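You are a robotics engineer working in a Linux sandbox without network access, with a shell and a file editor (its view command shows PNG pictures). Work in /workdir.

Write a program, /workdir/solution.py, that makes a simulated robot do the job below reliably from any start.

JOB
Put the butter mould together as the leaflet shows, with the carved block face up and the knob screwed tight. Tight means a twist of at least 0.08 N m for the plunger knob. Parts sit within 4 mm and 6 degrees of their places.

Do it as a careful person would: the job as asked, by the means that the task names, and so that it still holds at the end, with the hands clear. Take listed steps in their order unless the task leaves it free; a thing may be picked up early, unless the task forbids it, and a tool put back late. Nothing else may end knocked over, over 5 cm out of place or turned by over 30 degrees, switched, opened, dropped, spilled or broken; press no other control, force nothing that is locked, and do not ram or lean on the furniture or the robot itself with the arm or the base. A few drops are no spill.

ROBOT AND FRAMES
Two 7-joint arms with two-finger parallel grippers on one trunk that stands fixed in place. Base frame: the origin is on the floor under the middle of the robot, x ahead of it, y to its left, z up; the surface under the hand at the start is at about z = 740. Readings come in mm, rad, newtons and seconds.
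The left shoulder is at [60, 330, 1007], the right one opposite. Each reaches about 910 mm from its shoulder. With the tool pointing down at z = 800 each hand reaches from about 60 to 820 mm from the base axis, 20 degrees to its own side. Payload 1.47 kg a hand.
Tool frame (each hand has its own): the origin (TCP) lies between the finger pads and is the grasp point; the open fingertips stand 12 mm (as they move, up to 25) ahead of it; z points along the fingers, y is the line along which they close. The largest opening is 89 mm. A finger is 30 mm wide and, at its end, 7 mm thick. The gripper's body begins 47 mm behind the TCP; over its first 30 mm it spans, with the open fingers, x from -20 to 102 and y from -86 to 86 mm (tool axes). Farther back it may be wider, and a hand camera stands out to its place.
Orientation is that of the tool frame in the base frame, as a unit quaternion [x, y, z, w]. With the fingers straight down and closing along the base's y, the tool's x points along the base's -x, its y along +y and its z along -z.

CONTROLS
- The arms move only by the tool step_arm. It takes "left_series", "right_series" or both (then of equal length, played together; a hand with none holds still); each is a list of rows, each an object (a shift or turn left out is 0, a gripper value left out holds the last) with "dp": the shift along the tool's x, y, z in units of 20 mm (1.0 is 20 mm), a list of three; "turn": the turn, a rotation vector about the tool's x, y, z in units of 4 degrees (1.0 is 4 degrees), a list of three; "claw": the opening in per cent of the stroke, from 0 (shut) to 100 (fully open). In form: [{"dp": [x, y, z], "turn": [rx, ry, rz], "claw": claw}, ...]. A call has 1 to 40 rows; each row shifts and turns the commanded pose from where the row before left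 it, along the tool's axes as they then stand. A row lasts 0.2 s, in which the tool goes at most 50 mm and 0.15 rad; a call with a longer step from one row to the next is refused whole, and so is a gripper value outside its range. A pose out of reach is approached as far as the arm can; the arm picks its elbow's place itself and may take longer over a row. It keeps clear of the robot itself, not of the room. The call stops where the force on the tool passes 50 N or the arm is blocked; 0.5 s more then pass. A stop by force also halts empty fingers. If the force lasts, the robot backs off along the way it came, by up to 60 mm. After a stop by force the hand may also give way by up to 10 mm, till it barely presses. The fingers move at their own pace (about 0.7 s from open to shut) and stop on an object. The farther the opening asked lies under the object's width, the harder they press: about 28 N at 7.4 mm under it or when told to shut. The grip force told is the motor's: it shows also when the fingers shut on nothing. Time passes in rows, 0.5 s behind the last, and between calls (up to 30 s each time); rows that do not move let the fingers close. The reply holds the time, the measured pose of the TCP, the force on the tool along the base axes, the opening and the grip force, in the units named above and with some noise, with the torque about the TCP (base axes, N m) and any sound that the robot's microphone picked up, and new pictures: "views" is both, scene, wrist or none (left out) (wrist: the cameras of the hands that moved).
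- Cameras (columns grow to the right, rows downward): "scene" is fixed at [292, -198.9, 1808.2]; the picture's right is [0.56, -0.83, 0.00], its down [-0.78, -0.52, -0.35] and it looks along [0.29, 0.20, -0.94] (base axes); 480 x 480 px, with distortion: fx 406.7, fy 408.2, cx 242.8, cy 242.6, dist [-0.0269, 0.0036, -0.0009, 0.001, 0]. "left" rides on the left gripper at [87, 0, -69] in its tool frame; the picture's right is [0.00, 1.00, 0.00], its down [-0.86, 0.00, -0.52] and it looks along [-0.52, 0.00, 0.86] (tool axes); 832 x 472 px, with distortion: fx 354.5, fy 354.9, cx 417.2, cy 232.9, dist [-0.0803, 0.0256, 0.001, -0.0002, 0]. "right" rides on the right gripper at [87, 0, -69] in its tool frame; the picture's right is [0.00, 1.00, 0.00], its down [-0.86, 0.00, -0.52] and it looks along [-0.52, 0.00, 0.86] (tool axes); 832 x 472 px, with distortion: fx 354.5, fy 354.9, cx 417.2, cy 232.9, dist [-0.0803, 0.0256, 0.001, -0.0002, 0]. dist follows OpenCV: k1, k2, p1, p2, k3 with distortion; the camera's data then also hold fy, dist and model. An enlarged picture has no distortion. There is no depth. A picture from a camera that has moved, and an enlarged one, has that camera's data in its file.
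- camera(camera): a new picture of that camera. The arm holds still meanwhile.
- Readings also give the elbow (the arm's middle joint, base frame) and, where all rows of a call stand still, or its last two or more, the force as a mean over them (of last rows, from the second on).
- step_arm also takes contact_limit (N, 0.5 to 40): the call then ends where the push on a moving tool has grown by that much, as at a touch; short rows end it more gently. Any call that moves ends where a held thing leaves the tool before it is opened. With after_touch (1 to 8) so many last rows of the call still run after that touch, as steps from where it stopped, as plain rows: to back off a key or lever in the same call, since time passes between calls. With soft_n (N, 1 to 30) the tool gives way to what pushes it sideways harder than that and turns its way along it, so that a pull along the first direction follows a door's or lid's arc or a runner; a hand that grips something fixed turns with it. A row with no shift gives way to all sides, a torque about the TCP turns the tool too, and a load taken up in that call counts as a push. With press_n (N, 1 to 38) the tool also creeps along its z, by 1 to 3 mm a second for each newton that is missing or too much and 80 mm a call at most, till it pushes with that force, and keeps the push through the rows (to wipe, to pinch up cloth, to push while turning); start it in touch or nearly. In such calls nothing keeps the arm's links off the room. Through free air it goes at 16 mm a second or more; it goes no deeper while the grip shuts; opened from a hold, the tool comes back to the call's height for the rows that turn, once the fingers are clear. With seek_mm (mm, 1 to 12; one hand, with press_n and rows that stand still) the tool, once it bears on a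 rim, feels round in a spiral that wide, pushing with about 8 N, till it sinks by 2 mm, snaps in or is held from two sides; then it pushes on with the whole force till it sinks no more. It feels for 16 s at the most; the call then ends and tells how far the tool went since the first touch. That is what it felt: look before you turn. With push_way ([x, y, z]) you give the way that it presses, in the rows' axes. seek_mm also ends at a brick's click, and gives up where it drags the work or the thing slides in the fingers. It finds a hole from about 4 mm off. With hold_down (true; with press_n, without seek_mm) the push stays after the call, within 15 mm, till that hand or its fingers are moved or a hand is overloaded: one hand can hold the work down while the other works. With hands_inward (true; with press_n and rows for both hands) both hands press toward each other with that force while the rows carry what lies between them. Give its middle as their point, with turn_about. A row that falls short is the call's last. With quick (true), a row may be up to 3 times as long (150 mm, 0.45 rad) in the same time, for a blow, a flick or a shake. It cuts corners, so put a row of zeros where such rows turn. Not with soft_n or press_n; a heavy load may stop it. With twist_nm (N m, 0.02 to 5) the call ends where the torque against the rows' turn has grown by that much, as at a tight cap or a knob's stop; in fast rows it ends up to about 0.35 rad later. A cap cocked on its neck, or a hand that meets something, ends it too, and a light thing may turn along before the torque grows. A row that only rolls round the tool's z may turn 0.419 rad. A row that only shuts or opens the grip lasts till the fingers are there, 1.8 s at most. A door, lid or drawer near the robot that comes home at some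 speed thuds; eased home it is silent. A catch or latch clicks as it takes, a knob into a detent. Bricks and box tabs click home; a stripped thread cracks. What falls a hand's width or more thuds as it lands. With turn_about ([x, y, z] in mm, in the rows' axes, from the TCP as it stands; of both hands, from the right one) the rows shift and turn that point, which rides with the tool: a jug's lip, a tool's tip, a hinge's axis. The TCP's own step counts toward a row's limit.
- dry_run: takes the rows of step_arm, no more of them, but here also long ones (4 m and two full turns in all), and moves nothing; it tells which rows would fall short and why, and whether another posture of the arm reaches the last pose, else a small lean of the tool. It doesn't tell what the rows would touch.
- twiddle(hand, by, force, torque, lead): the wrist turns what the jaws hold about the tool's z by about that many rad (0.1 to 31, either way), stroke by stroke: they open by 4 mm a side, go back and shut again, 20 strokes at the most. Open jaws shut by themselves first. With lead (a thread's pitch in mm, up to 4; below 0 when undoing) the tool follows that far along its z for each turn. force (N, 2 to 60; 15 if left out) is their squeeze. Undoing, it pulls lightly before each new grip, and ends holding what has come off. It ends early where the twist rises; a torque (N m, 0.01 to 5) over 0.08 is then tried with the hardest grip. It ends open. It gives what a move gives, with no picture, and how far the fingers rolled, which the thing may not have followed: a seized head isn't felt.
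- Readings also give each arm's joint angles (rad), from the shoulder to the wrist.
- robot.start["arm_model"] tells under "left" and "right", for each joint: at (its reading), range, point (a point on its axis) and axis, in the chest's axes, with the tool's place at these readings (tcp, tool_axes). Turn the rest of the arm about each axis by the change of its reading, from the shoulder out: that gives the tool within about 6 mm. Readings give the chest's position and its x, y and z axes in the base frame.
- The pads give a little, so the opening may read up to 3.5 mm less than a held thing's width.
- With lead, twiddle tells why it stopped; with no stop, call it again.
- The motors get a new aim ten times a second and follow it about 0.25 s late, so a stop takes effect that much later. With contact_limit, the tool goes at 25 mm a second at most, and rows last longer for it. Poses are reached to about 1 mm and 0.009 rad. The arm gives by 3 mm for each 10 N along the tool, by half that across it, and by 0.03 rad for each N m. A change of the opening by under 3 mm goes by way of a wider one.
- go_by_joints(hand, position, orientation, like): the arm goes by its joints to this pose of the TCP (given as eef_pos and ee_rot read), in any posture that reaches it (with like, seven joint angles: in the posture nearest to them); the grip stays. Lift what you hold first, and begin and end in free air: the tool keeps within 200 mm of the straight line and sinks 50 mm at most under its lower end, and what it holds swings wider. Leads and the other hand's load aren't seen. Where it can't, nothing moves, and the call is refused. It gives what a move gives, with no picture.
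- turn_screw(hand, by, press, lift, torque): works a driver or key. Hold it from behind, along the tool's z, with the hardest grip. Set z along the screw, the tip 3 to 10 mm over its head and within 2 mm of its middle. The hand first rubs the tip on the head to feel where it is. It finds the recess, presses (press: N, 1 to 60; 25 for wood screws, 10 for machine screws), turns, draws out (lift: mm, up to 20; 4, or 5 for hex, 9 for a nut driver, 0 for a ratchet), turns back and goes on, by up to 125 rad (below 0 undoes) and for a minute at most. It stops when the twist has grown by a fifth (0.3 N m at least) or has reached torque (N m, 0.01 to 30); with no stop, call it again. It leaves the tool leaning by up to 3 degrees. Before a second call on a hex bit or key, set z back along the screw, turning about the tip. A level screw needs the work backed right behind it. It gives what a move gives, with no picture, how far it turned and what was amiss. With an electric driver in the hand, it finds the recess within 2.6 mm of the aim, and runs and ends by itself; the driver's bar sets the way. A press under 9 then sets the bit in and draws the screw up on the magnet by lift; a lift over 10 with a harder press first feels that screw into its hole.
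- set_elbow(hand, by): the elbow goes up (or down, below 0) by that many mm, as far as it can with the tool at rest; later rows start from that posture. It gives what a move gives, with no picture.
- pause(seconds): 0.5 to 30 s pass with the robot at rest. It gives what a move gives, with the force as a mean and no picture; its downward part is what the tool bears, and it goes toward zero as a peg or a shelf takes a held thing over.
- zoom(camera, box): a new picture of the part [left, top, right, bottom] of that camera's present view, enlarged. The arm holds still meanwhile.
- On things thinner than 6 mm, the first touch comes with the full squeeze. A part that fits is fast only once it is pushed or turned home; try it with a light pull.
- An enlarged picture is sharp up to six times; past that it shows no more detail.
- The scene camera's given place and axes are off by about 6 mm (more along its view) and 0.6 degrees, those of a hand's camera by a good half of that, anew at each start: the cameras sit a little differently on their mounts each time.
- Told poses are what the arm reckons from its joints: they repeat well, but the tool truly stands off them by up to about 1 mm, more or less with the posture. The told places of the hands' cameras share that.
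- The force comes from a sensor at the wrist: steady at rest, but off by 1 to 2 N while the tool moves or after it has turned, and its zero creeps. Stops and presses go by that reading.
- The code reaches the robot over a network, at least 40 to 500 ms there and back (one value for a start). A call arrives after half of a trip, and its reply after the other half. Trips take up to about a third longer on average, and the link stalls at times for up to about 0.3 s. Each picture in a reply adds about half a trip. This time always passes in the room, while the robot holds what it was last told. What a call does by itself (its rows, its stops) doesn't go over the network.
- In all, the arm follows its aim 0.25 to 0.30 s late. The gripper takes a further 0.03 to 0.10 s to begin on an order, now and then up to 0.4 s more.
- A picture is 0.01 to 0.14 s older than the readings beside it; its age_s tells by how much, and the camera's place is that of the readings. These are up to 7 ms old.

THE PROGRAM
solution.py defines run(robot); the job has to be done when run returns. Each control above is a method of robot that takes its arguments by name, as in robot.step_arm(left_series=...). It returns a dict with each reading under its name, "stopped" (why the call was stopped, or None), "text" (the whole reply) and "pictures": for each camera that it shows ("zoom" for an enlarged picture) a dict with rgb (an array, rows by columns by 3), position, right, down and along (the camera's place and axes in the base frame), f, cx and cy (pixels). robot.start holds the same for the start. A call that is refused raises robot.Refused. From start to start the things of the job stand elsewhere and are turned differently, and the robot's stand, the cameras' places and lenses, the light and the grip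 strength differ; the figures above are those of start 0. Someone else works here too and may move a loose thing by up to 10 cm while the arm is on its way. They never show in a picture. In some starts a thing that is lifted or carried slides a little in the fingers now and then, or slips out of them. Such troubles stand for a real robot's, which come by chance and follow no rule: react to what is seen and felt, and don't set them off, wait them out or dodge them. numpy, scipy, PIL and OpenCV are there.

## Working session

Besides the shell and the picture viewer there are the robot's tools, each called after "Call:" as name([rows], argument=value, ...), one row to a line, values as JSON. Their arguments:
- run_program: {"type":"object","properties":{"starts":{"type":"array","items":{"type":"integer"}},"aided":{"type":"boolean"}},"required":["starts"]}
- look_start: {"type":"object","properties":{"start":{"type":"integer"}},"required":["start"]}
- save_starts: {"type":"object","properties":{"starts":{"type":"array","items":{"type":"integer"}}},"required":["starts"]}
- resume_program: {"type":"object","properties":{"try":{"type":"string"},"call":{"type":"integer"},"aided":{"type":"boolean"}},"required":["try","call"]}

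Start 0 reads:
time_s: 0.0
left_eef_pos: [490.1, 360.9, 1041.7]
left_ee_rot: [0.001, 1.0, 0.0, 0.0]
left_force: [0.0, 0.0, 0.0]
left_wrist_torque: [0.0, 0.0, 0.0]
left_grip_width: 88.7
left_finger_force: 0.1
left_joint angles: [-1.471, -0.517, 1.136, 1.977, 0.471, 1.417, 2.672]
left_elbow: [94.9, 200.2, 1273.0]
right_eef_pos: [450.4, -105.7, 1050.2]
right_ee_rot: [0.0, 1.0, 0.001, 0.0]
right_force: [0.0, 0.0, 0.0]
right_wrist_torque: [0.0, 0.0, 0.0]
right_grip_width: 88.7
right_finger_force: 0.0
right_joint angles: [0.545, -0.099, -0.023, 1.913, 0.0, 1.328, -2.62]
right_elbow: [80.0, -318.9, 1304.0]
chest position: [0.0, -0.2, 1007.0]
chest axes: [[1.0, 0.0, 0.0], [0.0, 1.0, 0.0], [0.0, 0.0, 1.0]]
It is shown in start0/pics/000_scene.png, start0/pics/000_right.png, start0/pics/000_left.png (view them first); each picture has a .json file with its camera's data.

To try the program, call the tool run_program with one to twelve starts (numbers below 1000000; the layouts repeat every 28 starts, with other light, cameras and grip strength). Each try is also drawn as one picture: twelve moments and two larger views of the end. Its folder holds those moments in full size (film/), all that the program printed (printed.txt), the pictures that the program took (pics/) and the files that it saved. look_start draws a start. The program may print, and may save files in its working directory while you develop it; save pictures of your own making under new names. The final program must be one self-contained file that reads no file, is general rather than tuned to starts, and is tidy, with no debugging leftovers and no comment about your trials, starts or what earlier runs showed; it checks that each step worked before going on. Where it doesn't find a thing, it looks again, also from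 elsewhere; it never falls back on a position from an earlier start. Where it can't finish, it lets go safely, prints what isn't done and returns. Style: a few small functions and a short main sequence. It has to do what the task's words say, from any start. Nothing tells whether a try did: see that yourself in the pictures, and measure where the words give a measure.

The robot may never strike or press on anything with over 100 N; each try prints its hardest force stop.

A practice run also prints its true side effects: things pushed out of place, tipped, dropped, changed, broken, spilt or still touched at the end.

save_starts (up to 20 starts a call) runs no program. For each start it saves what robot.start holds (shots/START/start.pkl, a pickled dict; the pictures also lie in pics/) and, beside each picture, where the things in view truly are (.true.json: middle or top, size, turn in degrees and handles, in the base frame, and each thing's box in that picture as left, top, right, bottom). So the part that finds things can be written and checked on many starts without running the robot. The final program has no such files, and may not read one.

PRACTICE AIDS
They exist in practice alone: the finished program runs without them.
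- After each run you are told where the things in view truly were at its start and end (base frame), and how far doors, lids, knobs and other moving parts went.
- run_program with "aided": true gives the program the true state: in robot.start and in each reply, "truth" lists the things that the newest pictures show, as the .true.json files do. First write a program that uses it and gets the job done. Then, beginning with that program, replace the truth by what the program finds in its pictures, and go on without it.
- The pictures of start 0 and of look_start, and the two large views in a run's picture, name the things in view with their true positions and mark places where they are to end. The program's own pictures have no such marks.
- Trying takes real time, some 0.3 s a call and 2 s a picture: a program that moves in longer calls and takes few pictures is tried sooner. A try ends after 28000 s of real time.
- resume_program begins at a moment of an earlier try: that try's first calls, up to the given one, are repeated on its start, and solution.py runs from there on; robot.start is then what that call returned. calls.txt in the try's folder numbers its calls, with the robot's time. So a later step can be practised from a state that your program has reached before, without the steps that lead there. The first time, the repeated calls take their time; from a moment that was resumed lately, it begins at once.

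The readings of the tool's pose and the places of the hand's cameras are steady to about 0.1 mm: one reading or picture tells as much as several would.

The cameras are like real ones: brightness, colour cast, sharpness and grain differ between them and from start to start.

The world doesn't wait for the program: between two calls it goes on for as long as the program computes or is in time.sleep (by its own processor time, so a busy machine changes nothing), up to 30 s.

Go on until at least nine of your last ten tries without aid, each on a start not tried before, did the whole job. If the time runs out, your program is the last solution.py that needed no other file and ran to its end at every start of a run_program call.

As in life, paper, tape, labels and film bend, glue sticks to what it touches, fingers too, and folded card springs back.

```bash
cd /workdir; ls -laR . | head -50; cat start0/pics/*.json; nproc; free -g
```

```text
.:
total 16
drwxr-xr-x  4 agent agent 4096 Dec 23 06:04 .
drwxr-xr-x 22 root  root  4096 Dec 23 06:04 ..
drwxr-xr-x  2 agent agent 4096 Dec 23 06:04 pics
drwxr-xr-x  3 agent agent 4096 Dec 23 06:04 start0

./pics:
total 8
drwxr-xr-x 2 agent agent 4096 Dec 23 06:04 .
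drwxr-xr-x 4 agent agent 4096 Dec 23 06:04 ..

./start0:
total 12
drwxr-xr-x 3 agent agent 4096 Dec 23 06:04 .
drwxr-xr-x 4 agent agent 4096 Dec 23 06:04 ..
drwxr-xr-x 2 agent agent 4096 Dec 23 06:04 pics

./start0/pics:
total 1452
drwxr-xr-x 2 agent agent   4096 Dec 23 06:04 .
drwxr-xr-x 3 agent agent   4096 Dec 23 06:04 ..
-rw-r--r-- 1 agent agent    273 Jan  1  1970 000_left.json
-rw-r--r-- 1 agent agent 578910 Jan  1  1970 000_left.png
-rw-r--r-- 1 agent agent    271 Jan  1  1970 000_right.json
-rw-r--r-- 1 agent agent 548126 Jan  1  1970 000_right.png
-rw-r--r-- 1 agent agent    275 Jan  1  1970 000_scene.json
-rw-r--r-- 1 agent agent 333880 Jan  1  1970 000_scene.png
{"position": [403.0, 362.2, 1111.7], "right": [0.0023, 1.0, -0.0007], "down": [0.8561, -0.0017, 0.5169], "along": [0.5169, -0.0018, -0.8561], "f": 354.5, "cx": 417.2, "cy": 232.9, "fy": 354.9, "dist": [-0.0803, 0.0256, 0.001, -0.0002, 0], "model": "radial", "age_s": 0.049}{"position": [364.4, -105.6, 1119.1], "right": [0.0008, 1.0, 0.0017], "down": [0.8565, -0.0015, 0.5161], "along": [0.5162, 0.001, -0.8565], "f": 354.5, "cx": 417.2, "cy": 232.9, "fy": 354.9, "dist": [-0.0803, 0.0256, 0.001, -0.0002, 0], "model": "radial", "age_s": 0.047}{"position": [292.0, -198.9, 1808.2], "right": [0.5575, -0.8302, 0.0], "down": [-0.7774, -0.5221, -0.3508], "along": [0.2912, 0.1956, -0.9364], "f": 406.7, "cx": 242.8, "cy": 242.6, "fy": 408.2, "dist": [-0.0269, 0.0036, -0.0009, 0.001, 0], "model": "radial", "age_s": 0.034}2
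               total        used        free      shared  buff/cache   available
Mem:               3           0           3           0           0           3
Swap:              0           0           0
```

View /workdir/start0/pics/000_scene.png

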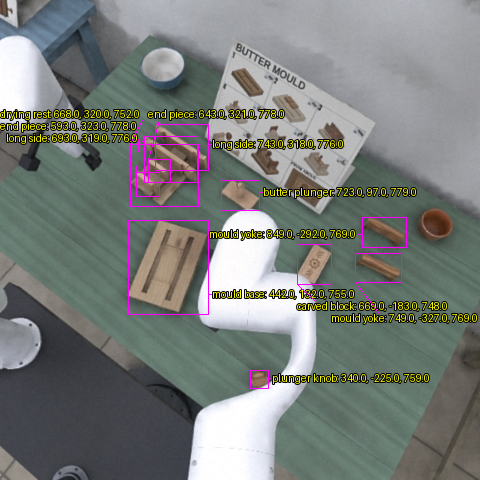

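View /workdir/start0/pics/000_right.png

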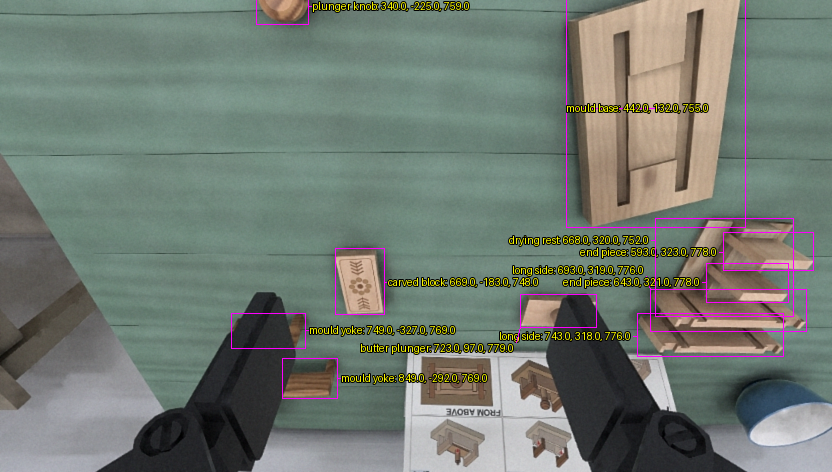

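View /workdir/start0/pics/000_left.png

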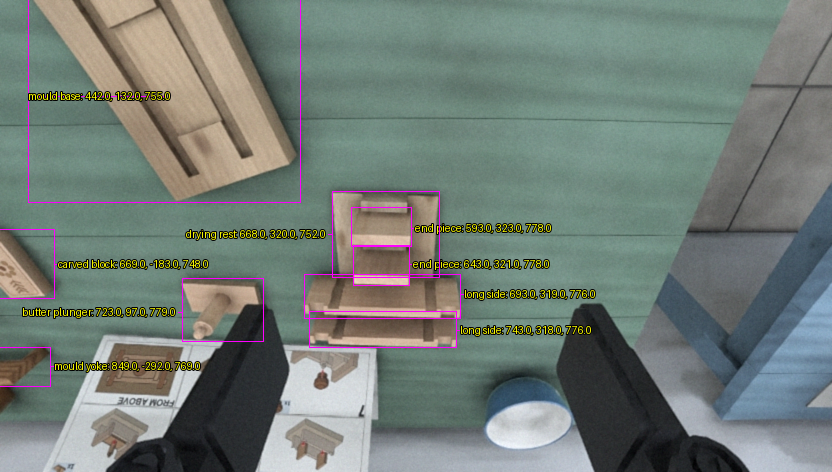

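Call:
save_starts(starts=[0,1,2,3,4,5,6,7,8,9,10,11,12,13])

```text
shots/0: start.pkl, pics/000_scene.true.json, pics/000_right.true.json, pics/000_left.true.json
shots/1: start.pkl, pics/000_scene.true.json, pics/000_right.true.json, pics/000_left.true.json
shots/2: start.pkl, pics/000_scene.true.json, pics/000_right.true.json, pics/000_left.true.json
shots/3: start.pkl, pics/000_scene.true.json, pics/000_right.true.json, pics/000_left.true.json
shots/4: start.pkl, pics/000_scene.true.json, pics/000_right.true.json, pics/000_left.true.json
shots/5: start.pkl, pics/000_scene.true.json, pics/000_right.true.json, pics/000_left.true.json
shots/6: start.pkl, pics/000_scene.true.json, pics/000_right.true.json, pics/000_left.true.json
shots/7: start.pkl, pics/000_scene.true.json, pics/000_right.true.json, pics/000_left.true.json
shots/8: start.pkl, pics/000_scene.true.json, pics/000_right.true.json, pics/000_left.true.json
shots/9: start.pkl, pics/000_scene.true.json, pics/000_right.true.json, pics/000_left.true.json
shots/10: start.pkl, pics/000_scene.true.json, pics/000_right.true.json, pics/000_left.true.json
shots/11: start.pkl, pics/000_scene.true.json, pics/000_right.true.json, pics/000_left.true.json
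shots/12: start.pkl, pics/000_scene.true.json, pics/000_right.true.json, pics/000_left.true.json
shots/13: start.pkl, pics/000_scene.true.json, pics/000_right.true.json, pics/000_left.true.json
```

```bash
cd /workdir; ls -R shots | head -40; cat shots/0/pics/*.true.json; python3 -c "
import pickle
d=pickle.load(open('shots/0/start.pkl','rb'))
for k,v in d.items():
    if k!='pictures': print(k,v)
print({k:list(v.keys()) for k,v in d['pictures'].items()})
"; python3 -V; pip list 2>/dev/null
```

```text
shots:
0
1
10
11
12
13
2
3
4
5
6
7
8
9

shots/0:
pics
start.pkl

shots/0/pics:
000_left.json
000_left.png
000_left.true.json
000_right.json
000_right.png
000_right.true.json
000_scene.json
000_scene.png
000_scene.true.json

shots/1:
pics
start.pkl

shots/1/pics:
000_left.json
000_left.png
000_left.true.json
000_right.json
{"time_s": 0.0, "things": [{"name": "mould base", "centre": [442.0, 132.0, 755.0], "size": [220.0, 140.0, 30.0], "yaw": 17.0, "tilt": 0, "foot_top_z": [740.0, 770.0], "box": [28, -13, 300, 202]}, {"name": "carved block", "centre": [669.0, -183.0, 748.0], "size": [99.0, 51.0, 16.0], "yaw": 4.0, "tilt": 0, "foot_top_z": [740.0, 756.0], "box": [-6, 229, 54, 298]}, {"name": "long side", "centre": [693.0, 319.0, 776.0], "size": [180.0, 13.0, 60.0], "yaw": 88.0, "tilt": 0, "foot_top_z": [746.0, 806.0], "box": [304, 274, 460, 318]}, {"name": "end piece", "centre": [593.0, 323.0, 778.0], "size": [59.0, 12.0, 64.0], "yaw": -92.0, "tilt": 0, "foot_top_z": [746.0, 810.0], "box": [351, 207, 411, 246]}, {"name": "mould yoke", "centre": [849.0, -292.0, 769.0], "size": [103.0, 16.0, 58.0], "yaw": 94.0, "tilt": 0, "foot_top_z": [740.0, 798.0], "box": [-7, 347, 50, 386]}, {"name": "long side", "centre": [743.0, 318.0, 776.0], "size": [180.0, 13.0, 60.0], "yaw": 88.0, "tilt":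 0, "foot_top_z": [746.0, 806.0], "box": [309, 311, 456, 347]}, {"name": "end piece", "centre": [643.0, 321.0, 778.0], "size": [59.0, 12.0, 64.0], "yaw": -92.0, "tilt": 0, "foot_top_z": [746.0, 810.0], "box": [353, 245, 409, 285]}, {"name": "mould yoke", "centre": [749.0, -327.0, 769.0], "size": [103.0, 16.0, 58.0], "yaw": -83.0, "tilt": 0, "foot_top_z": [740.0, 798.0]}, {"name": "butter plunger", "centre": [723.0, 97.0, 779.0], "size": [98.0, 50.0, 79.0], "yaw": 87.0, "tilt": 0, "foot_top_z": [740.0, 819.0], "box": [182, 278, 263, 341]}, {"name": "plunger knob", "centre": [340.0, -225.0, 759.0], "size": [42.0, 42.0, 39.0], "yaw": 0.0, "tilt": 0, "foot_top_z": [740.0, 779.0]}, {"name": "drying rest", "centre": [668.0, 320.0, 752.0], "size": [120.0, 190.0, 24.0], "yaw": -92.0, "tilt": 0, "foot_top_z": [740.0, 764.0], "box": [332, 191, 439, 277]}]}{"time_s": 0.0, "things": [{"name": "mould base", "centre": [442.0, 132.0, 755.0], "size": [220.0, 140.0, 30.0], "yaw": 17.0, "tilt": 0, "foot_top_z": [740.0, 770.0], "box": [566, -12, 745, 227]}, {"name": "carved block", "centre": [669.0, -183.0, 748.0], "size": [99.0, 51.0, 16.0], "yaw": 4.0, "tilt": 0, "foot_top_z": [740.0, 756.0], "box": [335, 248, 384, 314]}, {"name": "long side", "centre": [693.0, 319.0, 776.0], "size": [180.0, 13.0, 60.0], "yaw": 88.0, "tilt": 0, "foot_top_z": [746.0, 806.0], "box": [650, 289, 806, 331]}, {"name": "end piece", "centre": [593.0, 323.0, 778.0], "size": [59.0, 12.0, 64.0], "yaw": -92.0, "tilt": 0, "foot_top_z": [746.0, 810.0], "box": [723, 232, 813, 270]}, {"name": "mould yoke", "centre": [849.0, -292.0, 769.0], "size": [103.0, 16.0, 58.0], "yaw": 94.0, "tilt": 0, "foot_top_z": [740.0, 798.0], "box": [282, 358, 337, 398]}, {"name": "long side", "centre": [743.0, 318.0, 776.0], "size": [180.0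, 13.0, 60.0], "yaw": 88.0, "tilt": 0, "foot_top_z": [746.0, 806.0], "box": [637, 313, 783, 356]}, {"name": "end piece", "centre": [643.0, 321.0, 778.0], "size": [59.0, 12.0, 64.0], "yaw": -92.0, "tilt": 0, "foot_top_z": [746.0, 810.0], "box": [706, 263, 788, 302]}, {"name": "mould yoke", "centre": [749.0, -327.0, 769.0], "size": [103.0, 16.0, 58.0], "yaw": -83.0, "tilt": 0, "foot_top_z": [740.0, 798.0], "box": [231, 313, 305, 348]}, {"name": "butter plunger", "centre": [723.0, 97.0, 779.0], "size": [98.0, 50.0, 79.0], "yaw": 87.0, "tilt": 0, "foot_top_z": [740.0, 819.0], "box": [520, 294, 596, 327]}, {"name": "plunger knob", "centre": [340.0, -225.0, 759.0], "size": [42.0, 42.0, 39.0], "yaw": 0.0, "tilt": 0, "foot_top_z": [740.0, 779.0], "box": [256, -13, 308, 24]}, {"name": "drying rest", "centre": [668.0, 320.0, 752.0], "size": [120.0, 190.0, 24.0], "yaw": -92.0, "tilt": 0, "foot_top_z": [740.0, 764.0], "box": [655, 218, 793, 316]}]}{"time_s": 0.0, "things": [{"name": "mould base", "centre": [442.0, 132.0, 755.0], "size": [220.0, 140.0, 30.0], "yaw": 17.0, "tilt": 0, "foot_top_z": [740.0, 770.0], "box": [128, 220, 208, 314]}, {"name": "carved block", "centre": [669.0, -183.0, 748.0], "size": [99.0, 51.0, 16.0], "yaw": 4.0, "tilt": 0, "foot_top_z": [740.0, 756.0], "box": [297, 244, 331, 284]}, {"name": "long side", "centre": [693.0, 319.0, 776.0], "size": [180.0, 13.0, 60.0], "yaw": 88.0, "tilt": 0, "foot_top_z": [746.0, 806.0], "box": [144, 136, 197, 182]}, {"name": "end piece", "centre": [593.0, 323.0, 778.0], "size": [59.0, 12.0, 64.0], "yaw": -92.0, "tilt": 0, "foot_top_z": [746.0, 810.0], "box": [136, 172, 159, 196]}, {"name": "mould yoke", "centre": [849.0, -292.0, 769.0], "size": [103.0, 16.0, 58.0], "yaw": 94.0, "tilt": 0, "foot_top_z": [740.0, 798.0], "box": [362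, 217, 406, 247]}, {"name": "long side", "centre": [743.0, 318.0, 776.0], "size": [180.0, 13.0, 60.0], "yaw": 88.0, "tilt": 0, "foot_top_z": [746.0, 806.0], "box": [155, 124, 208, 170]}, {"name": "end piece", "centre": [643.0, 321.0, 778.0], "size": [59.0, 12.0, 64.0], "yaw": -92.0, "tilt": 0, "foot_top_z": [746.0, 810.0], "box": [148, 159, 170, 182]}, {"name": "mould yoke", "centre": [749.0, -327.0, 769.0], "size": [103.0, 16.0, 58.0], "yaw": -83.0, "tilt": 0, "foot_top_z": [740.0, 798.0], "box": [355, 253, 401, 282]}, {"name": "butter plunger", "centre": [723.0, 97.0, 779.0], "size": [98.0, 50.0, 79.0], "yaw": 87.0, "tilt": 0, "foot_top_z": [740.0, 819.0], "box": [221, 180, 259, 210]}, {"name": "plunger knob", "centre": [340.0, -225.0, 759.0], "size": [42.0, 42.0, 39.0], "yaw": 0.0, "tilt": 0, "foot_top_z": [740.0, 779.0], "box": [250, 370, 268, 388]}, {"name": "drying rest", "centre": [668.0, 320.0, 752.0], "size": [120.0, 190.0, 24.0], "yaw": -92.0, "tilt": 0, "foot_top_z": [740.0, 764.0], "box": [130, 144, 198, 206]}]}stopped None
text time_s: 0.0
left_eef_pos: [490.1, 360.9, 1041.7]
left_ee_rot: [0.001, 1.0, 0.0, 0.0]
left_force: [0.0, 0.0, 0.0]
left_wrist_torque: [0.0, 0.0, 0.0]
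left_grip_width: 88.7
left_finger_force: 0.1
left_joint angles: [-1.471, -0.517, 1.136, 1.977, 0.471, 1.417, 2.672]
left_elbow: [94.9, 200.2, 1273.0]
right_eef_pos: [450.4, -105.7, 1050.2]
right_ee_rot: [0.0, 1.0, 0.001, 0.0]
right_force: [0.0, 0.0, 0.0]
right_wrist_torque: [0.0, 0.0, 0.0]
right_grip_width: 88.7
right_finger_force: 0.0
right_joint angles: [0.545, -0.099, -0.023, 1.913, 0.0, 1.328, -2.62]
right_elbow: [80.0, -318.9, 1304.0]
chest position: [0.0, -0.2, 1007.0]
chest axes: [[1.0, 0.0, 0.0], [0.0, 1.0, 0.0], [0.0, 0.0, 1.0]]
time_s 0.0
left_eef_pos [490.1, 360.9, 1041.7]
left_ee_rot [0.001, 1.0, 0.0, 0.0]
left_force [0.0, 0.0, 0.0]
left_wrist_torque [0.0, 0.0, 0.0]
left_grip_width 88.7
left_finger_force 0.1
left_joint angles [-1.471, -0.517, 1.136, 1.977, 0.471, 1.417, 2.672]
left_elbow [94.9, 200.2, 1273.0]
right_eef_pos [450.4, -105.7, 1050.2]
right_ee_rot [0.0, 1.0, 0.001, 0.0]
right_force [0.0, 0.0, 0.0]
right_wrist_torque [0.0, 0.0, 0.0]
right_grip_width 88.7
right_finger_force 0.0
right_joint angles [0.545, -0.099, -0.023, 1.913, 0.0, 1.328, -2.62]
right_elbow [80.0, -318.9, 1304.0]
chest position [0.0, -0.2, 1007.0]
chest axes [[1.0, 0.0, 0.0], [0.0, 1.0, 0.0], [0.0, 0.0, 1.0]]
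arm_model {'left': {'at': [-1.47184, -0.51697, 1.13621, 1.97781, 0.47106, 1.41721, 2.67158], 'range': [[-3.05433, 3.05433], [-2.02458, 2.05949], [-3.05433, 3.05433], [-0.05236, 3.15905], [-3.05433, 3.05433], [-1.65806, 3.10669], [-3.05433, 3.05433]], 'point': [[60.0, 330.0, 0.0], [60.0, 330.0, 0.0], [45.7, 185.9, 254.7], [95.0, 200.3, 265.6], [422.2, 326.7, 281.5], [422.2, 326.7, 281.5], [490.0, 361.1, 184.5]], 'axis': [[0.0, 0.0, -1.0], [-0.9951, 0.0989, 0.0], [0.0489, 0.4918, -0.8693], [-0.3409, 0.8263, 0.4483], [-0.8815, -0.4467, 0.153], [-0.4521, 0.892, -0.0002], [-0.0001, 0.0002, 1.0]], 'slides': [False, False, False, False, False, False, False], 'tcp': [490.0, 361.0, 34.7], 'tool_axes': [[-1.0, 0.001, -0.0001], [0.001, 1.0, -0.0002], [0.0001, -0.0002, -1.0]]}, 'right': {'at': [0.54384, -0.10018, -0.02199, 1.91306, -0.00035, 1.32837, -2.61991], 'range': [[-3.05433, 3.05433], [-2.02458, 2.05949], [-3.05433, 3.05433], [-0.05236, 3.15905], [-3.05433, 3.05433], [-1.65806, 3.10669], [-3.05433, 3.05433]], 'point': [[60.0, -330.0, 0.0], [60.0, -330.0, 0.0], [34.9, -345.2, 291.5], [80.2, -319.1, 296.8], [384.6, -144.1, 289.9], [384.6, -144.1, 289.9], [450.4, -106.0, 192.9]], 'axis': [[0.0, 0.0, 1.0], [-0.5174, 0.8557, 0.0], [-0.0855, -0.0517, 0.995], [-0.4985, 0.8669, 0.0022], [0.8413, 0.4844, -0.2398], [-0.4986, 0.8668, 0.0019], [-0.0007, 0.0018, -1.0]], 'slides': [False, False, False, False, False, False, False], 'tcp': [450.3, -105.7, 43.1], 'tool_axes': [[-1.0, -0.0002, 0.0007], [-0.0002, 1.0, 0.0018], [-0.0007, 0.0018, -1.0]]}}
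{'scene': ['position', 'right', 'down', 'along', 'f', 'cx', 'cy', 'fy', 'dist', 'model', 'age_s', 'rgb'], 'right': ['position', 'right', 'down', 'along', 'f', 'cx', 'cy', 'fy', 'dist', 'model', 'age_s', 'rgb'], 'left': ['position', 'right', 'down', 'along', 'f', 'cx', 'cy', 'fy', 'dist', 'model', 'age_s', 'rgb']}
Python 3.13.15
```

```bash
cd /workdir; python3 -c "
import numpy, scipy, cv2, PIL; print(numpy.__version__, scipy.__version__, cv2.__version__, PIL.__version__)
import importlib
for m in ['torch','sklearn','skimage','matplotlib','numba','mujoco']:
    try: importlib.import_module(m); print(m,'ok')
    except Exception as e: print(m,'no')
"; which gcc g++ cc
mkdir -p v
python3 -c "
from PIL import Image
W=Image.new('RGB',(480*4,480*3))
for i in range(12):
    W.paste(Image.open(f'shots/{i}/pics/000_scene.png'),((i%4)*480,(i//4)*480))
W.save('v/scenes.png')
"
```

```text
2.3.5 1.16.1 4.12.0 12.3.0
torch no
sklearn no
skimage no
matplotlib no
numba no
mujoco okwhich: no gcc in (/usr/local/sbin:/usr/local/bin:/usr/sbin:/usr/bin:/sbin:/bin)
which: no g++ in (/usr/local/sbin:/usr/local/bin:/usr/sbin:/usr/bin:/sbin:/bin)
which: no cc in (/usr/local/sbin:/usr/local/bin:/usr/sbin:/usr/bin:/sbin:/bin)
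```

View /workdir/v/scenes.png

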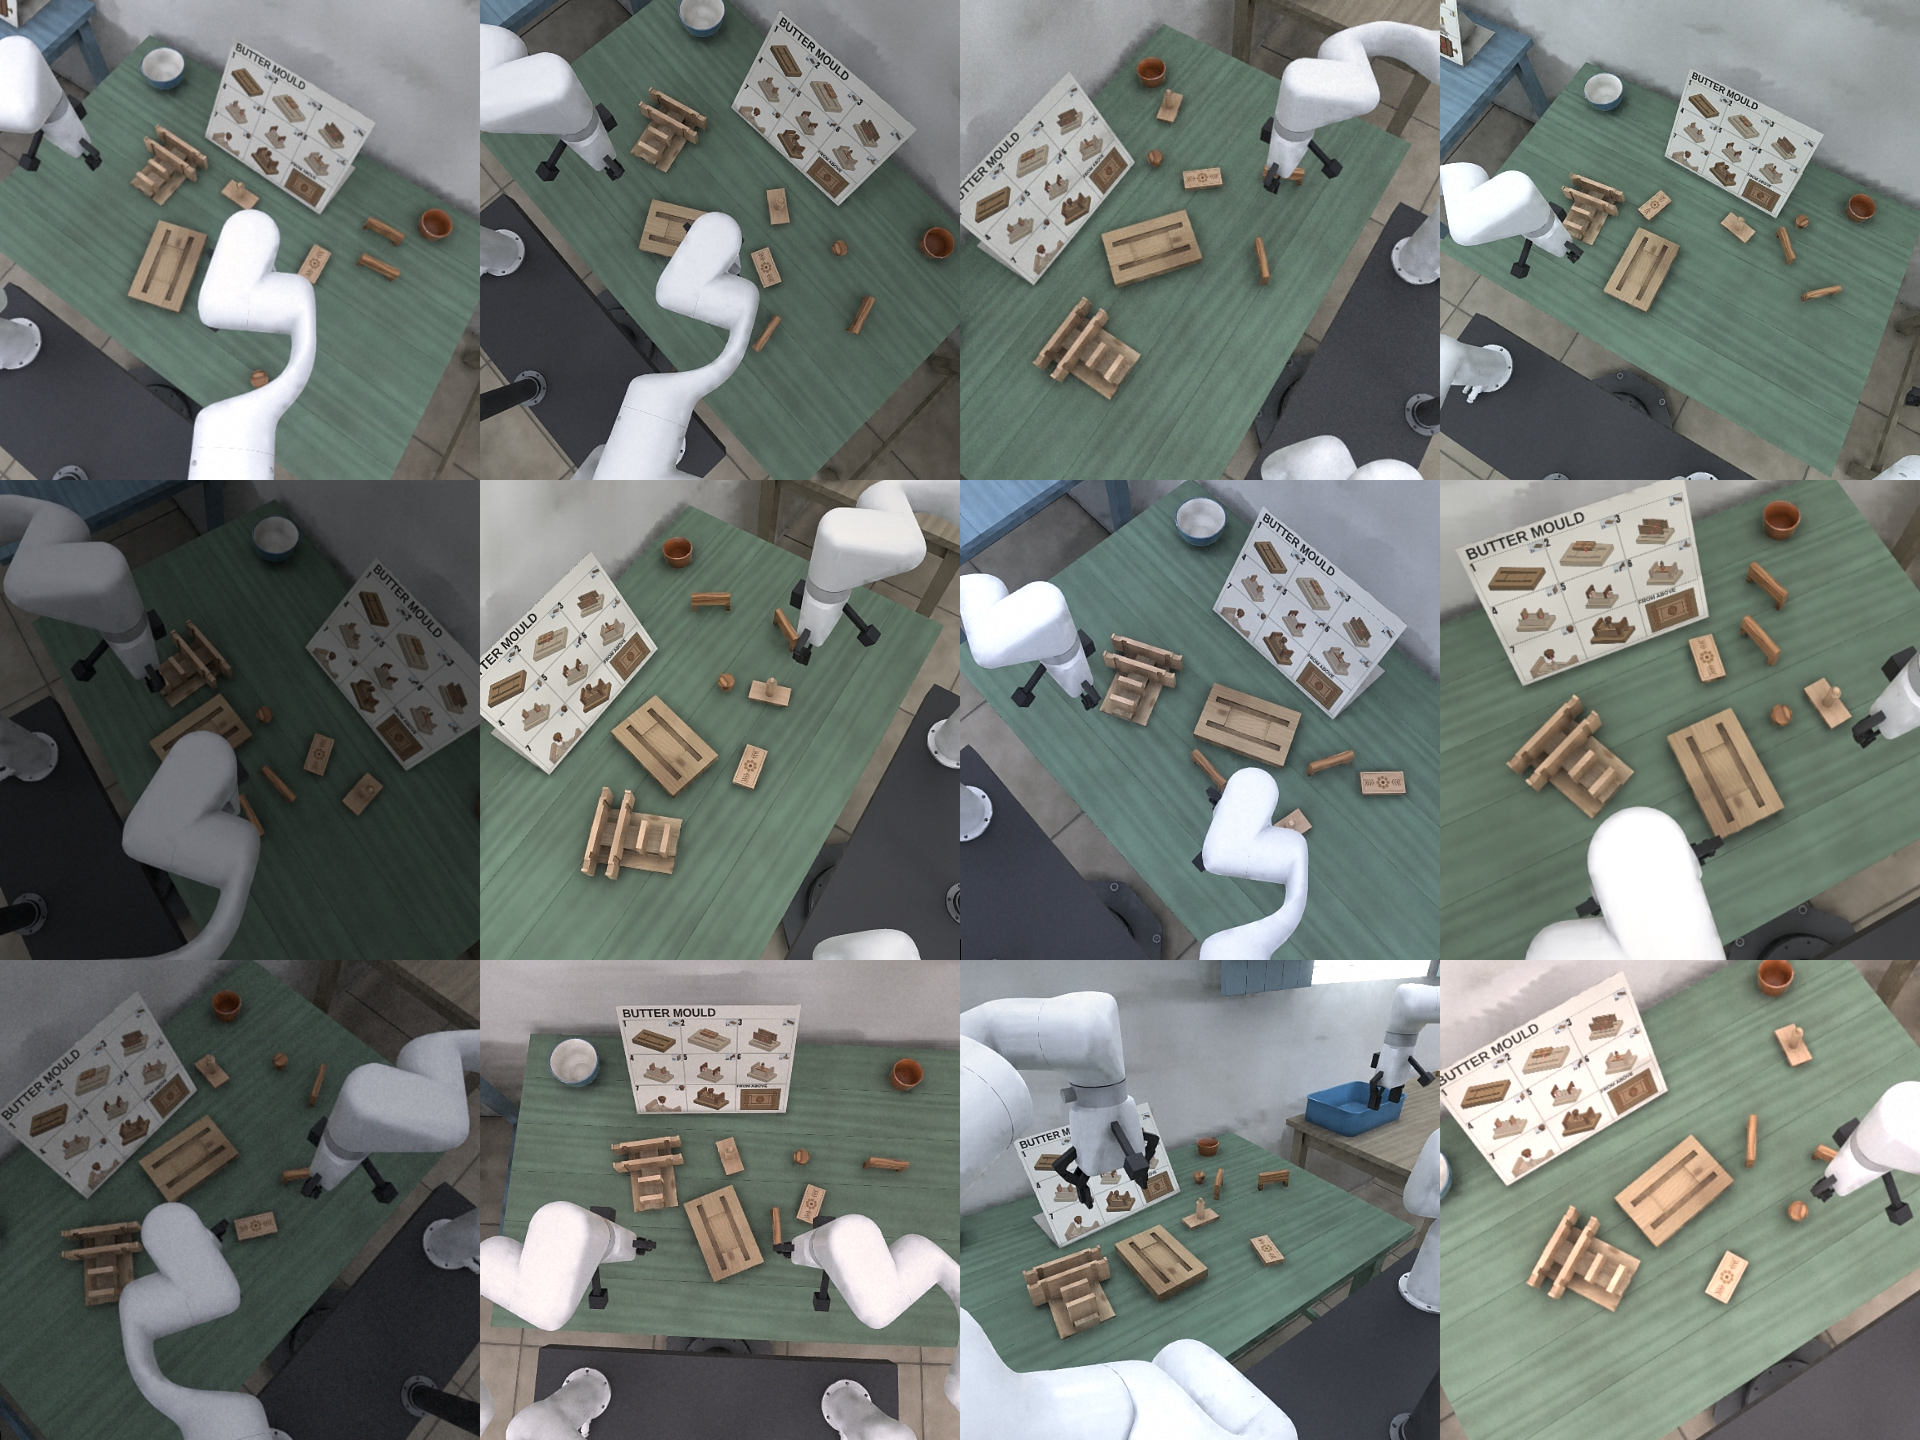

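Call:
save_starts(starts=[14,15,16,17,18,19,20,21,22,23,24,25,26,27])

```text
shots/14: start.pkl, pics/000_scene.true.json, pics/000_right.true.json, pics/000_left.true.json
shots/15: start.pkl, pics/000_scene.true.json, pics/000_right.true.json, pics/000_left.true.json
shots/16: start.pkl, pics/000_scene.true.json, pics/000_right.true.json, pics/000_left.true.json
shots/17: start.pkl, pics/000_scene.true.json, pics/000_right.true.json, pics/000_left.true.json
shots/18: start.pkl, pics/000_scene.true.json, pics/000_right.true.json, pics/000_left.true.json
shots/19: start.pkl, pics/000_scene.true.json, pics/000_right.true.json, pics/000_left.true.json
shots/20: start.pkl, pics/000_scene.true.json, pics/000_right.true.json, pics/000_left.true.json
shots/21: start.pkl, pics/000_scene.true.json, pics/000_right.true.json, pics/000_left.true.json
shots/22: start.pkl, pics/000_scene.true.json, pics/000_right.true.json, pics/000_left.true.json
shots/23: start.pkl, pics/000_scene.true.json, pics/000_right.true.json, pics/000_left.true.json
shots/24: start.pkl, pics/000_scene.true.json, pics/000_right.true.json, pics/000_left.true.json
shots/25: start.pkl, pics/000_scene.true.json, pics/000_right.true.json, pics/000_left.true.json
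shots/26: start.pkl, pics/000_scene.true.json, pics/000_right.true.json, pics/000_left.true.json
shots/27: start.pkl, pics/000_scene.true.json, pics/000_right.true.json, pics/000_left.true.json
```

```bash
cd /workdir; python3 -c "
import json,pickle,glob
for i in range(28):
    d=pickle.load(open(f'shots/{i}/start.pkl','rb'))
    T={}
    t=json.load(open(f'shots/{i}/pics/000_scene.true.json'))['things']
    print(i,'L',d['left_eef_pos'],d['left_ee_rot'],'R',d['right_eef_pos'],d['right_ee_rot'],'chest',d['chest position'],d['pictures']['scene']['position'],d['pictures']['scene']['f'],d['pictures']['left']['f'],d['pictures']['left']['rgb'].shape)
    print('    ',' | '.join(f\"{x['name'].split()[-1]} {x['centre'][0]:.0f},{x['centre'][1]:.0f},{x['centre'][2]:.0f} {x['yaw']:.0f}\"+(f' tilt {x[\"tilt\"]}' if x['tilt'] else '') for x in t))
    s=set((x['name'],tuple(x['size'])) for x in t)
    if i==0: s0=s
    elif s-s0: print('   NEW',s-s0)
"
python3 -c "
from PIL import Image
W=Image.new('RGB',(480*4,480*4))
for i in range(16):
    W.paste(Image.open(f'shots/{i+12}/pics/000_scene.png'),((i%4)*480,(i//4)*480))
W.save('v/scenes2.png')
"
```

```text
0 L [490.1, 360.9, 1041.7] [0.001, 1.0, 0.0, 0.0] R [450.4, -105.7, 1050.2] [0.0, 1.0, 0.001, 0.0] chest [0.0, -0.2, 1007.0] [ 292.  -198.9 1808.2] 406.7 354.5 (472, 832, 3)
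     base 442,132,755 17 | block 669,-183,748 4 | side 693,319,776 88 | piece 593,323,778 -92 | yoke 849,-292,769 94 | side 743,318,776 88 | piece 643,321,778 -92 | yoke 749,-327,769 -83 | plunger 723,97,779 87 | knob 340,-225,759 0 | rest 668,320,752 -92
1 L [419.6, 195.5, 1080.4] [0.0, 1.0, 0.0, 0.0] R [450.3, -107.0, 1020.6] [0.0, 1.0, 0.0, 0.0] chest [0.1, 0.1, 1007.1] [ 381.1 -187.3 1842.3] 408.0 354.5 (472, 832, 3)
     base 463,29,755 -56 | block 564,-184,748 -112 | side 637,292,776 107 | piece 541,262,778 -73 | yoke 444,-308,769 -168 | side 684,307,776 107 | piece 589,277,778 -73 | yoke 658,-441,769 17 | plunger 705,-83,779 55 | knob 745,-281,759 106 | rest 613,285,752 -73
2 L [346.4, 609.8, 1082.9] [0.003, 1.0, 0.0, -0.002] R [415.3, -204.2, 1026.4] [0.0, 1.0, 0.0, 0.0] chest [-0.0, -0.1, 1007.0] [ 245.7  354.8 1915.7] 511.2 354.5 (472, 832, 3)
     base 631,2,755 -129 | block 635,-236,748 40 | side 622,292,776 90 | piece 522,292,778 -90 | yoke 382,-109,769 -49 | side 672,292,776 90 | piece 572,292,778 -90 | yoke 456,-350,769 -155 | plunger 842,-385,779 107 | knob 772,-215,759 4
3 L [399.8, 233.4, 1036.1] [0.0, 1.0, 0.0, 0.001] R [474.8, -637.2, 1018.4] [0.0, 1.0, 0.0, 0.0] chest [0.2, -0.1, 1006.9] [ 264.4 -156.3 1884.1] 397.0 354.5 (472, 832, 3)
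     base 507,100,755 3 | block 706,173,748 -18 | side 612,349,776 96 | piece 513,339,778 -84 | yoke 685,-391,769 131 | side 662,355,776 96 | piece 562,344,778 -84 | yoke 770,-242,769 42 | plunger 764,-90,779 -104 | knob 870,-256,759 -170 | rest 587,347,752 -84
4 L [404.0, 226.4, 1067.2] [0.0, 1.0, 0.001, 0.002] R [389.1, -48.2, 1055.4] [0.002, 1.0, 0.002, 0.001] chest [0.0, -0.1, 1007.0] [ 377.6 -146.3 1752.6] 406.0 354.5 (472, 832, 3)
     base 441,136,755 4 | block 671,-55,748 -144 | side 534,328,776 96 | piece 435,317,778 -84 | yoke 538,-64,769 100 | side 584,334,776 96 | piece 485,323,778 -84 | yoke 443,-89,769 -94 | plunger 705,-193,779 13 | knob 611,104,759 118 | rest 510,325,752 -84
5 L [348.7, 607.8, 1015.1] [-0.001, 1.0, 0.0, 0.001] R [422.7, -188.3, 1058.0] [0.0, 1.0, -0.001, 0.0] chest [0.1, 0.0, 1007.0] [ 267.4  375.5 1845.9] 502.4 354.5 (472, 832, 3)
     base 635,53,755 167 | block 438,-13,748 -78 | side 585,278,776 114 | piece 494,236,778 -66 | yoke 555,-379,769 147 | side 631,299,776 114 | piece 540,257,778 -66 | yoke 770,-351,769 -146 | plunger 498,-205,779 19 | knob 603,-166,759 21
6 L [392.7, 245.0, 1066.5] [-0.001, 1.0, 0.001, -0.001] R [436.7, -153.3, 996.4] [0.0, 1.0, 0.0, 0.0] chest [-0.0, 0.2, 1007.0] [ 233.2 -271.7 2077.4] 602.0 354.5 (472, 832, 3)
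     base 672,42,755 116 | block 799,-269,748 -43 | side 578,317,776 117 | piece 489,272,778 -63 | yoke 740,-157,769 -25 | side 622,340,776 117 | piece 533,294,778 -63 | yoke 526,20,769 88 | plunger 564,-194,779 171 | knob 488,-273,759 -19 | rest 555,306,752 -63
7 L [393.2, 242.8, 1092.8] [-0.001, 1.0, 0.0, -0.001] R [440.0, -143.4, 1059.8] [0.0, 1.0, 0.0, 0.0] chest [-0.2, 0.1, 1007.0] [ 341.   234.1 1761.6] 533.1 354.5 (472, 832, 3)
     base 535,41,755 179 | block 769,-42,748 -10 | side 702,298,776 114 | piece 611,258,778 -66 | yoke 749,-154,769 10 | side 748,318,776 114 | piece 657,278,778 -66 | yoke 858,-232,769 15 | plunger 572,-217,779 4 | knob 587,-113,759 -148 | rest 679,288,752 -66
8 L [440.0, 144.2, 1009.6] [0.0, 1.0, 0.0, 0.0] R [369.0, -131.0, 1075.8] [0.0, 1.0, 0.001, 0.0] chest [-0.0, -0.2, 1007.0] [ 310.   169.4 1773.3] 416.3 354.5 (472, 832, 3)
     base 689,-41,755 -99 | block 441,-30,748 57 | side 662,273,776 51 | piece 583,336,778 -129 | yoke 443,-206,769 -129 | side 701,242,776 51 | piece 622,305,778 -129 | yoke 583,-430,769 115 | plunger 834,-271,779 172 | knob 711,-420,759 -52 | rest 642,289,752 -129
9 L [418.6, 198.2, 1064.8] [-0.001, 1.0, -0.001, -0.001] R [426.5, -179.8, 1010.8] [0.0, 1.0, 0.0, 0.0] chest [0.1, 0.3, 1007.0] [ 379.1   -5.3 1814.9] 399.3 354.5 (472, 832, 3)
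     base 481,-1,755 -156 | block 569,-234,748 -18 | side 657,206,776 101 | piece 559,187,778 -79 | yoke 498,-138,769 6 | side 706,215,776 101 | piece 608,197,778 -79 | yoke 682,-432,769 86 | plunger 694,-10,779 20 | knob 695,-205,759 42 | rest 632,201,752 -79
10 L [378.6, 265.3, 1089.0] [-0.001, 1.0, 0.001, 0.002] R [399.4, -542.8, 1060.7] [0.001, 1.0, 0.0, 0.0] chest [-0.1, -0.1, 1006.9] [-130.8  451.7 1410.5] 383.6 354.5 (472, 832, 3)
     base 516,125,755 -179 | block 388,-124,748 163 | side 555,338,776 85 | piece 455,347,778 -95 | yoke 700,-208,769 134 | side 605,334,776 85 | piece 505,343,778 -95 | yoke 612,-369,769 69 | plunger 605,-67,779 88 | knob 784,-190,759 177 | rest 530,341,752 -95
11 L [350.0, 606.1, 1087.4] [0.0, 1.0, 0.0, 0.0] R [427.6, -177.3, 1064.6] [0.0, 1.0, 0.0, 0.001] chest [0.0, 0.0, 1006.9] [ 353.6  192.  1926.6] 561.6 354.5 (472, 832, 3)
     base 627,31,755 -81 | block 410,35,748 -61 | side 608,285,776 121 | piece 522,233,778 -59 | yoke 631,-170,769 144 | side 650,311,776 121 | piece 565,259,778 -59 | yoke 494,-305,769 32 | plunger 783,-392,779 -9 | knob 448,-170,759 178
12 L [285.3, 661.2, 1084.4] [0.0, 1.0, 0.0, 0.0] R [448.6, -112.7, 1031.1] [-0.001, 1.0, 0.0, 0.0] chest [0.0, -0.0, 1007.1] [ 324.7  381.8 1886.5] 510.7 354.5 (472, 832, 3)
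     base 699,108,755 169 | block 468,86,748 13 | side 710,428,776 52 | piece 631,491,778 -128 | yoke 528,-36,769 -174 | side 749,397,776 52 | piece 671,459,778 -128 | yoke 786,-109,769 160 | plunger 498,-201,779 81 | knob 652,-125,759 121
13 L [482.0, 453.5, 998.6] [0.0, 1.0, 0.0, 0.0] R [452.0, -99.4, 1008.7] [0.0, 1.0, 0.0, 0.0] chest [0.1, -0.1, 1007.0] [ 399.2  117.7 1790.9] 449.2 354.5 (472, 832, 3)
     base 558,107,755 -12 | block 417,-240,748 43 | side 582,343,776 79 | piece 484,362,778 -101 | yoke 611,-52,769 47 | side 631,334,776 79 | piece 533,353,778 -101 | yoke 659,-154,769 -153 | plunger 740,95,779 76 | knob 648,-325,759 -130 | rest 557,348,752 -101
14 L [477.0, 426.8, 1031.3] [0.0, 1.0, 0.0, -0.001] R [462.9, -2.6, 1022.3] [0.0, 1.0, 0.0, 0.0] chest [-0.0, -0.0, 1007.0] [ 201.3  122.6 2192.9] 572.7 354.5 (472, 832, 3)
     base 445,204,755 -177 | block 758,-342,748 157 | side 651,402,776 97 | piece 551,389,778 -83 | yoke 558,-337,769 38 | side 700,408,776 97 | piece 601,396,778 -83 | yoke 513,3,769 -166 | plunger 711,169,779 -85 | knob 670,-10,759 27 | rest 626,399,752 -83
15 L [459.4, 397.5, 1023.6] [0.0, 1.0, 0.0, 0.0] R [462.6, -14.8, 1012.0] [0.001, 1.0, 0.001, 0.001] chest [0.1, 0.1, 1006.9] [ 438.4  288.5 1787.1] 458.6 354.5 (472, 832, 3)
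     base 505,207,755 107 | block 711,-30,748 118 | side 689,433,776 79 | piece 591,452,778 -101 | yoke 592,-101,769 -171 | side 738,423,776 79 | piece 640,442,778 -101 | yoke 588,-184,769 81 | plunger 765,200,779 -74 | knob 438,-3,759 146 | rest 664,437,752 -101
16 L [414.1, 206.4, 1037.1] [0.0, 1.0, 0.0, 0.001] R [454.1, -89.3, 1041.0] [0.0, 1.0, 0.0, 0.0] chest [-0.0, 0.0, 1007.1] [ 374.5  164.  1764.2] 412.3 354.5 (472, 832, 3)
     base 612,52,755 77 | block 514,-294,748 -84 | side 563,321,776 83 | piece 463,333,778 -97 | yoke 504,-172,769 -63 | side 612,315,776 83 | piece 513,327,778 -97 | yoke 723,-268,769 -139 | plunger 601,-165,779 -77 | knob 816,-129,759 164 | rest 538,324,752 -97
17 L [362.5, 287.6, 1096.4] [0.0, 1.0, 0.001, 0.0] R [444.1, -129.8, 1038.2] [0.0, 1.0, 0.0, -0.001] chest [0.1, 0.1, 1007.0] [ 374.3  -22.7 1809.2] 491.4 354.5 (472, 832, 3)
     base 406,176,755 -78 | block 585,25,748 -75 | side 691,287,776 84 | piece 591,298,778 -96 | yoke 557,-118,769 -32 | side 741,282,776 84 | piece 641,293,778 -96 | yoke 647,-291,769 117 | plunger 819,-185,779 -113 | knob 685,59,759 -9
18 L [394.9, 241.2, 1084.2] [-0.001, 1.0, 0.0, 0.001] R [500.9, -598.7, 1027.3] [0.0, 1.0, 0.0, 0.001] chest [0.0, 0.1, 1006.9] [ 260.2 -289.2 1827.8] 480.0 354.5 (472, 832, 3)
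     base 501,109,755 156 | block 896,-163,748 -105 | side 663,330,776 55 | piece 581,386,778 -125 | yoke 719,48,769 83 | side 704,301,776 55 | piece 622,358,778 -125 | yoke 419,-275,769 -78 | plunger 640,-203,779 144 | knob 800,-317,759 89 | rest 642,344,752 -125
19 L [315.6, 638.5, 1048.4] [0.0, 1.0, 0.0, 0.0] R [433.3, -162.9, 1004.4] [0.0, 1.0, 0.0, 0.0] chest [-0.0, -0.0, 1006.9] [ 325.5  234.  1919.4] 577.9 354.5 (472, 832, 3)
     base 659,112,755 -177 | block 515,-93,748 -46 | side 639,344,776 60 | piece 552,394,778 -120 | yoke 597,-258,769 19 | side 682,319,776 60 | piece 595,369,778 -120 | yoke 606,-336,769 142 | plunger 740,-176,779 90 | knob 803,-297,759 68
20 L [538.3, 318.0, 1025.8] [-0.001, 1.0, 0.001, 0.0] R [444.2, -130.2, 1026.1] [0.001, 1.0, 0.0, 0.0] chest [-0.1, 0.0, 1007.0] [ 392.6 -155.2 1778.5] 431.3 354.5 (472, 832, 3)
     base 537,-4,755 91 | block 598,-408,748 -162 | side 650,244,776 69 | piece 557,280,778 -111 | yoke 678,-213,769 127 | side 697,226,776 69 | piece 604,262,778 -111 | yoke 470,-365,769 108 | plunger 734,95,779 -176 | knob 775,-361,759 170 | rest 627,253,752 -111
21 L [379.8, 571.0, 1062.4] [0.0, 1.0, 0.0, 0.0] R [409.5, -215.5, 1095.5] [0.0, 1.0, 0.0, 0.0] chest [0.1, -0.1, 1006.9] [ 363.7  848.7 1526.2] 623.8 354.5 (472, 832, 3)
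     base 554,-7,755 -78 | block 692,-117,748 84 | side 661,225,776 95 | piece 562,216,778 -85 | yoke 683,-478,769 114 | side 711,230,776 95 | piece 612,221,778 -85 | yoke 470,-275,769 -111 | plunger 642,-342,779 -27 | knob 760,-343,759 -12
22 L [458.4, 658.6, 1002.5] [0.0, 1.0, 0.0, 0.0] R [410.4, -213.6, 1037.5] [0.0, 1.0, 0.0, 0.0] chest [-0.0, 0.1, 1007.0] [ 446.9 -306.4 1876. ] 428.1 354.5 (472, 832, 3)
     base 626,-9,755 61 | block 840,21,748 -27 | side 701,247,776 54 | piece 620,306,778 -126 | yoke 454,-316,769 -100 | side 741,218,776 54 | piece 661,277,778 -126 | yoke 827,-326,769 7 | plunger 765,-422,779 -31 | knob 841,-122,759 18
23 L [409.5, 216.6, 1077.2] [0.001, 1.0, 0.003, 0.001] R [499.5, -106.2, 1019.1] [0.0, 1.0, -0.001, -0.001] chest [0.0, -0.2, 1006.9] [ 418.     9.3 1817.6] 448.3 354.5 (472, 832, 3)
     base 747,100,755 174 | block 665,-119,748 30 | side 636,327,776 92 | piece 536,324,778 -88 | yoke 545,-311,769 175 | side 686,328,776 92 | piece 586,325,778 -88 | yoke 655,-288,769 99 | plunger 537,97,779 32 | knob 493,-99,759 122 | rest 611,326,752 -88
24 L [403.0, 345.4, 1059.1] [0.001, 1.0, 0.0, 0.0] R [462.8, 8.6, 1089.0] [0.0, 1.0, 0.0, 0.0] chest [0.0, -0.2, 1007.0] [ 358.2  -65.5 1778.9] 431.1 354.5 (472, 832, 3)
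     base 459,242,755 -169 | block 693,161,748 -126 | side 628,437,776 63 | piece 538,482,778 -117 | yoke 717,-146,769 116 | side 672,414,776 63 | piece 583,459,778 -117 | yoke 502,-145,769 -85 | plunger 616,-27,779 -42 | knob 564,-237,759 -22 | rest 605,448,752 -117
25 L [467.4, 647.2, 1023.3] [0.0, 1.0, 0.0, 0.0] R [402.0, -228.6, 1053.6] [-0.001, 1.0, -0.001, 0.0] chest [-0.0, 0.1, 1006.9] [ 372.6  195.4 1900.2] 550.9 354.5 (472, 832, 3)
     base 508,-29,755 -84 | block 641,-242,748 -47 | side 687,225,776 85 | piece 588,234,778 -95 | yoke 635,-408,769 2 | side 737,220,776 85 | piece 638,229,778 -95 | yoke 746,-283,769 58 | plunger 492,-296,779 -119 | knob 668,-10,759 -178
26 L [442.6, 136.3, 1033.8] [0.0, 1.0, 0.0, 0.0] R [422.6, -187.4, 1070.4] [-0.001, 1.0, -0.001, 0.0] chest [0.0, 0.2, 1007.1] [ 321.2 -811.7 1424.7] 458.0 354.5 (472, 832, 3)
     base 497,-94,755 -165 | block 562,-257,748 26 | side 647,226,776 61 | piece 559,275,778 -119 | yoke 542,-387,769 -23 | side 691,202,776 61 | piece 603,250,778 -119 | yoke 578,-489,769 -9 | plunger 728,-309,779 112 | knob 773,-441,759 89 | rest 625,238,752 -119
27 L [438.2, 681.4, 992.1] [0.0, 1.0, 0.0, 0.0] R [412.3, -210.4, 1066.0] [0.0, 1.0, 0.0, 0.001] chest [0.0, 0.0, 1006.9] [ 407.2  338.8 1929.5] 576.4 354.5 (472, 832, 3)
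     base 535,-6,755 146 | block 496,-393,748 112 | side 702,219,776 88 | piece 602,222,778 -92 | yoke 609,-200,769 99 | side 752,218,776 88 | piece 652,220,778 -92 | yoke 735,-432,769 -158 | plunger 745,-233,779 121 | knob 548,-250,759 -142
```

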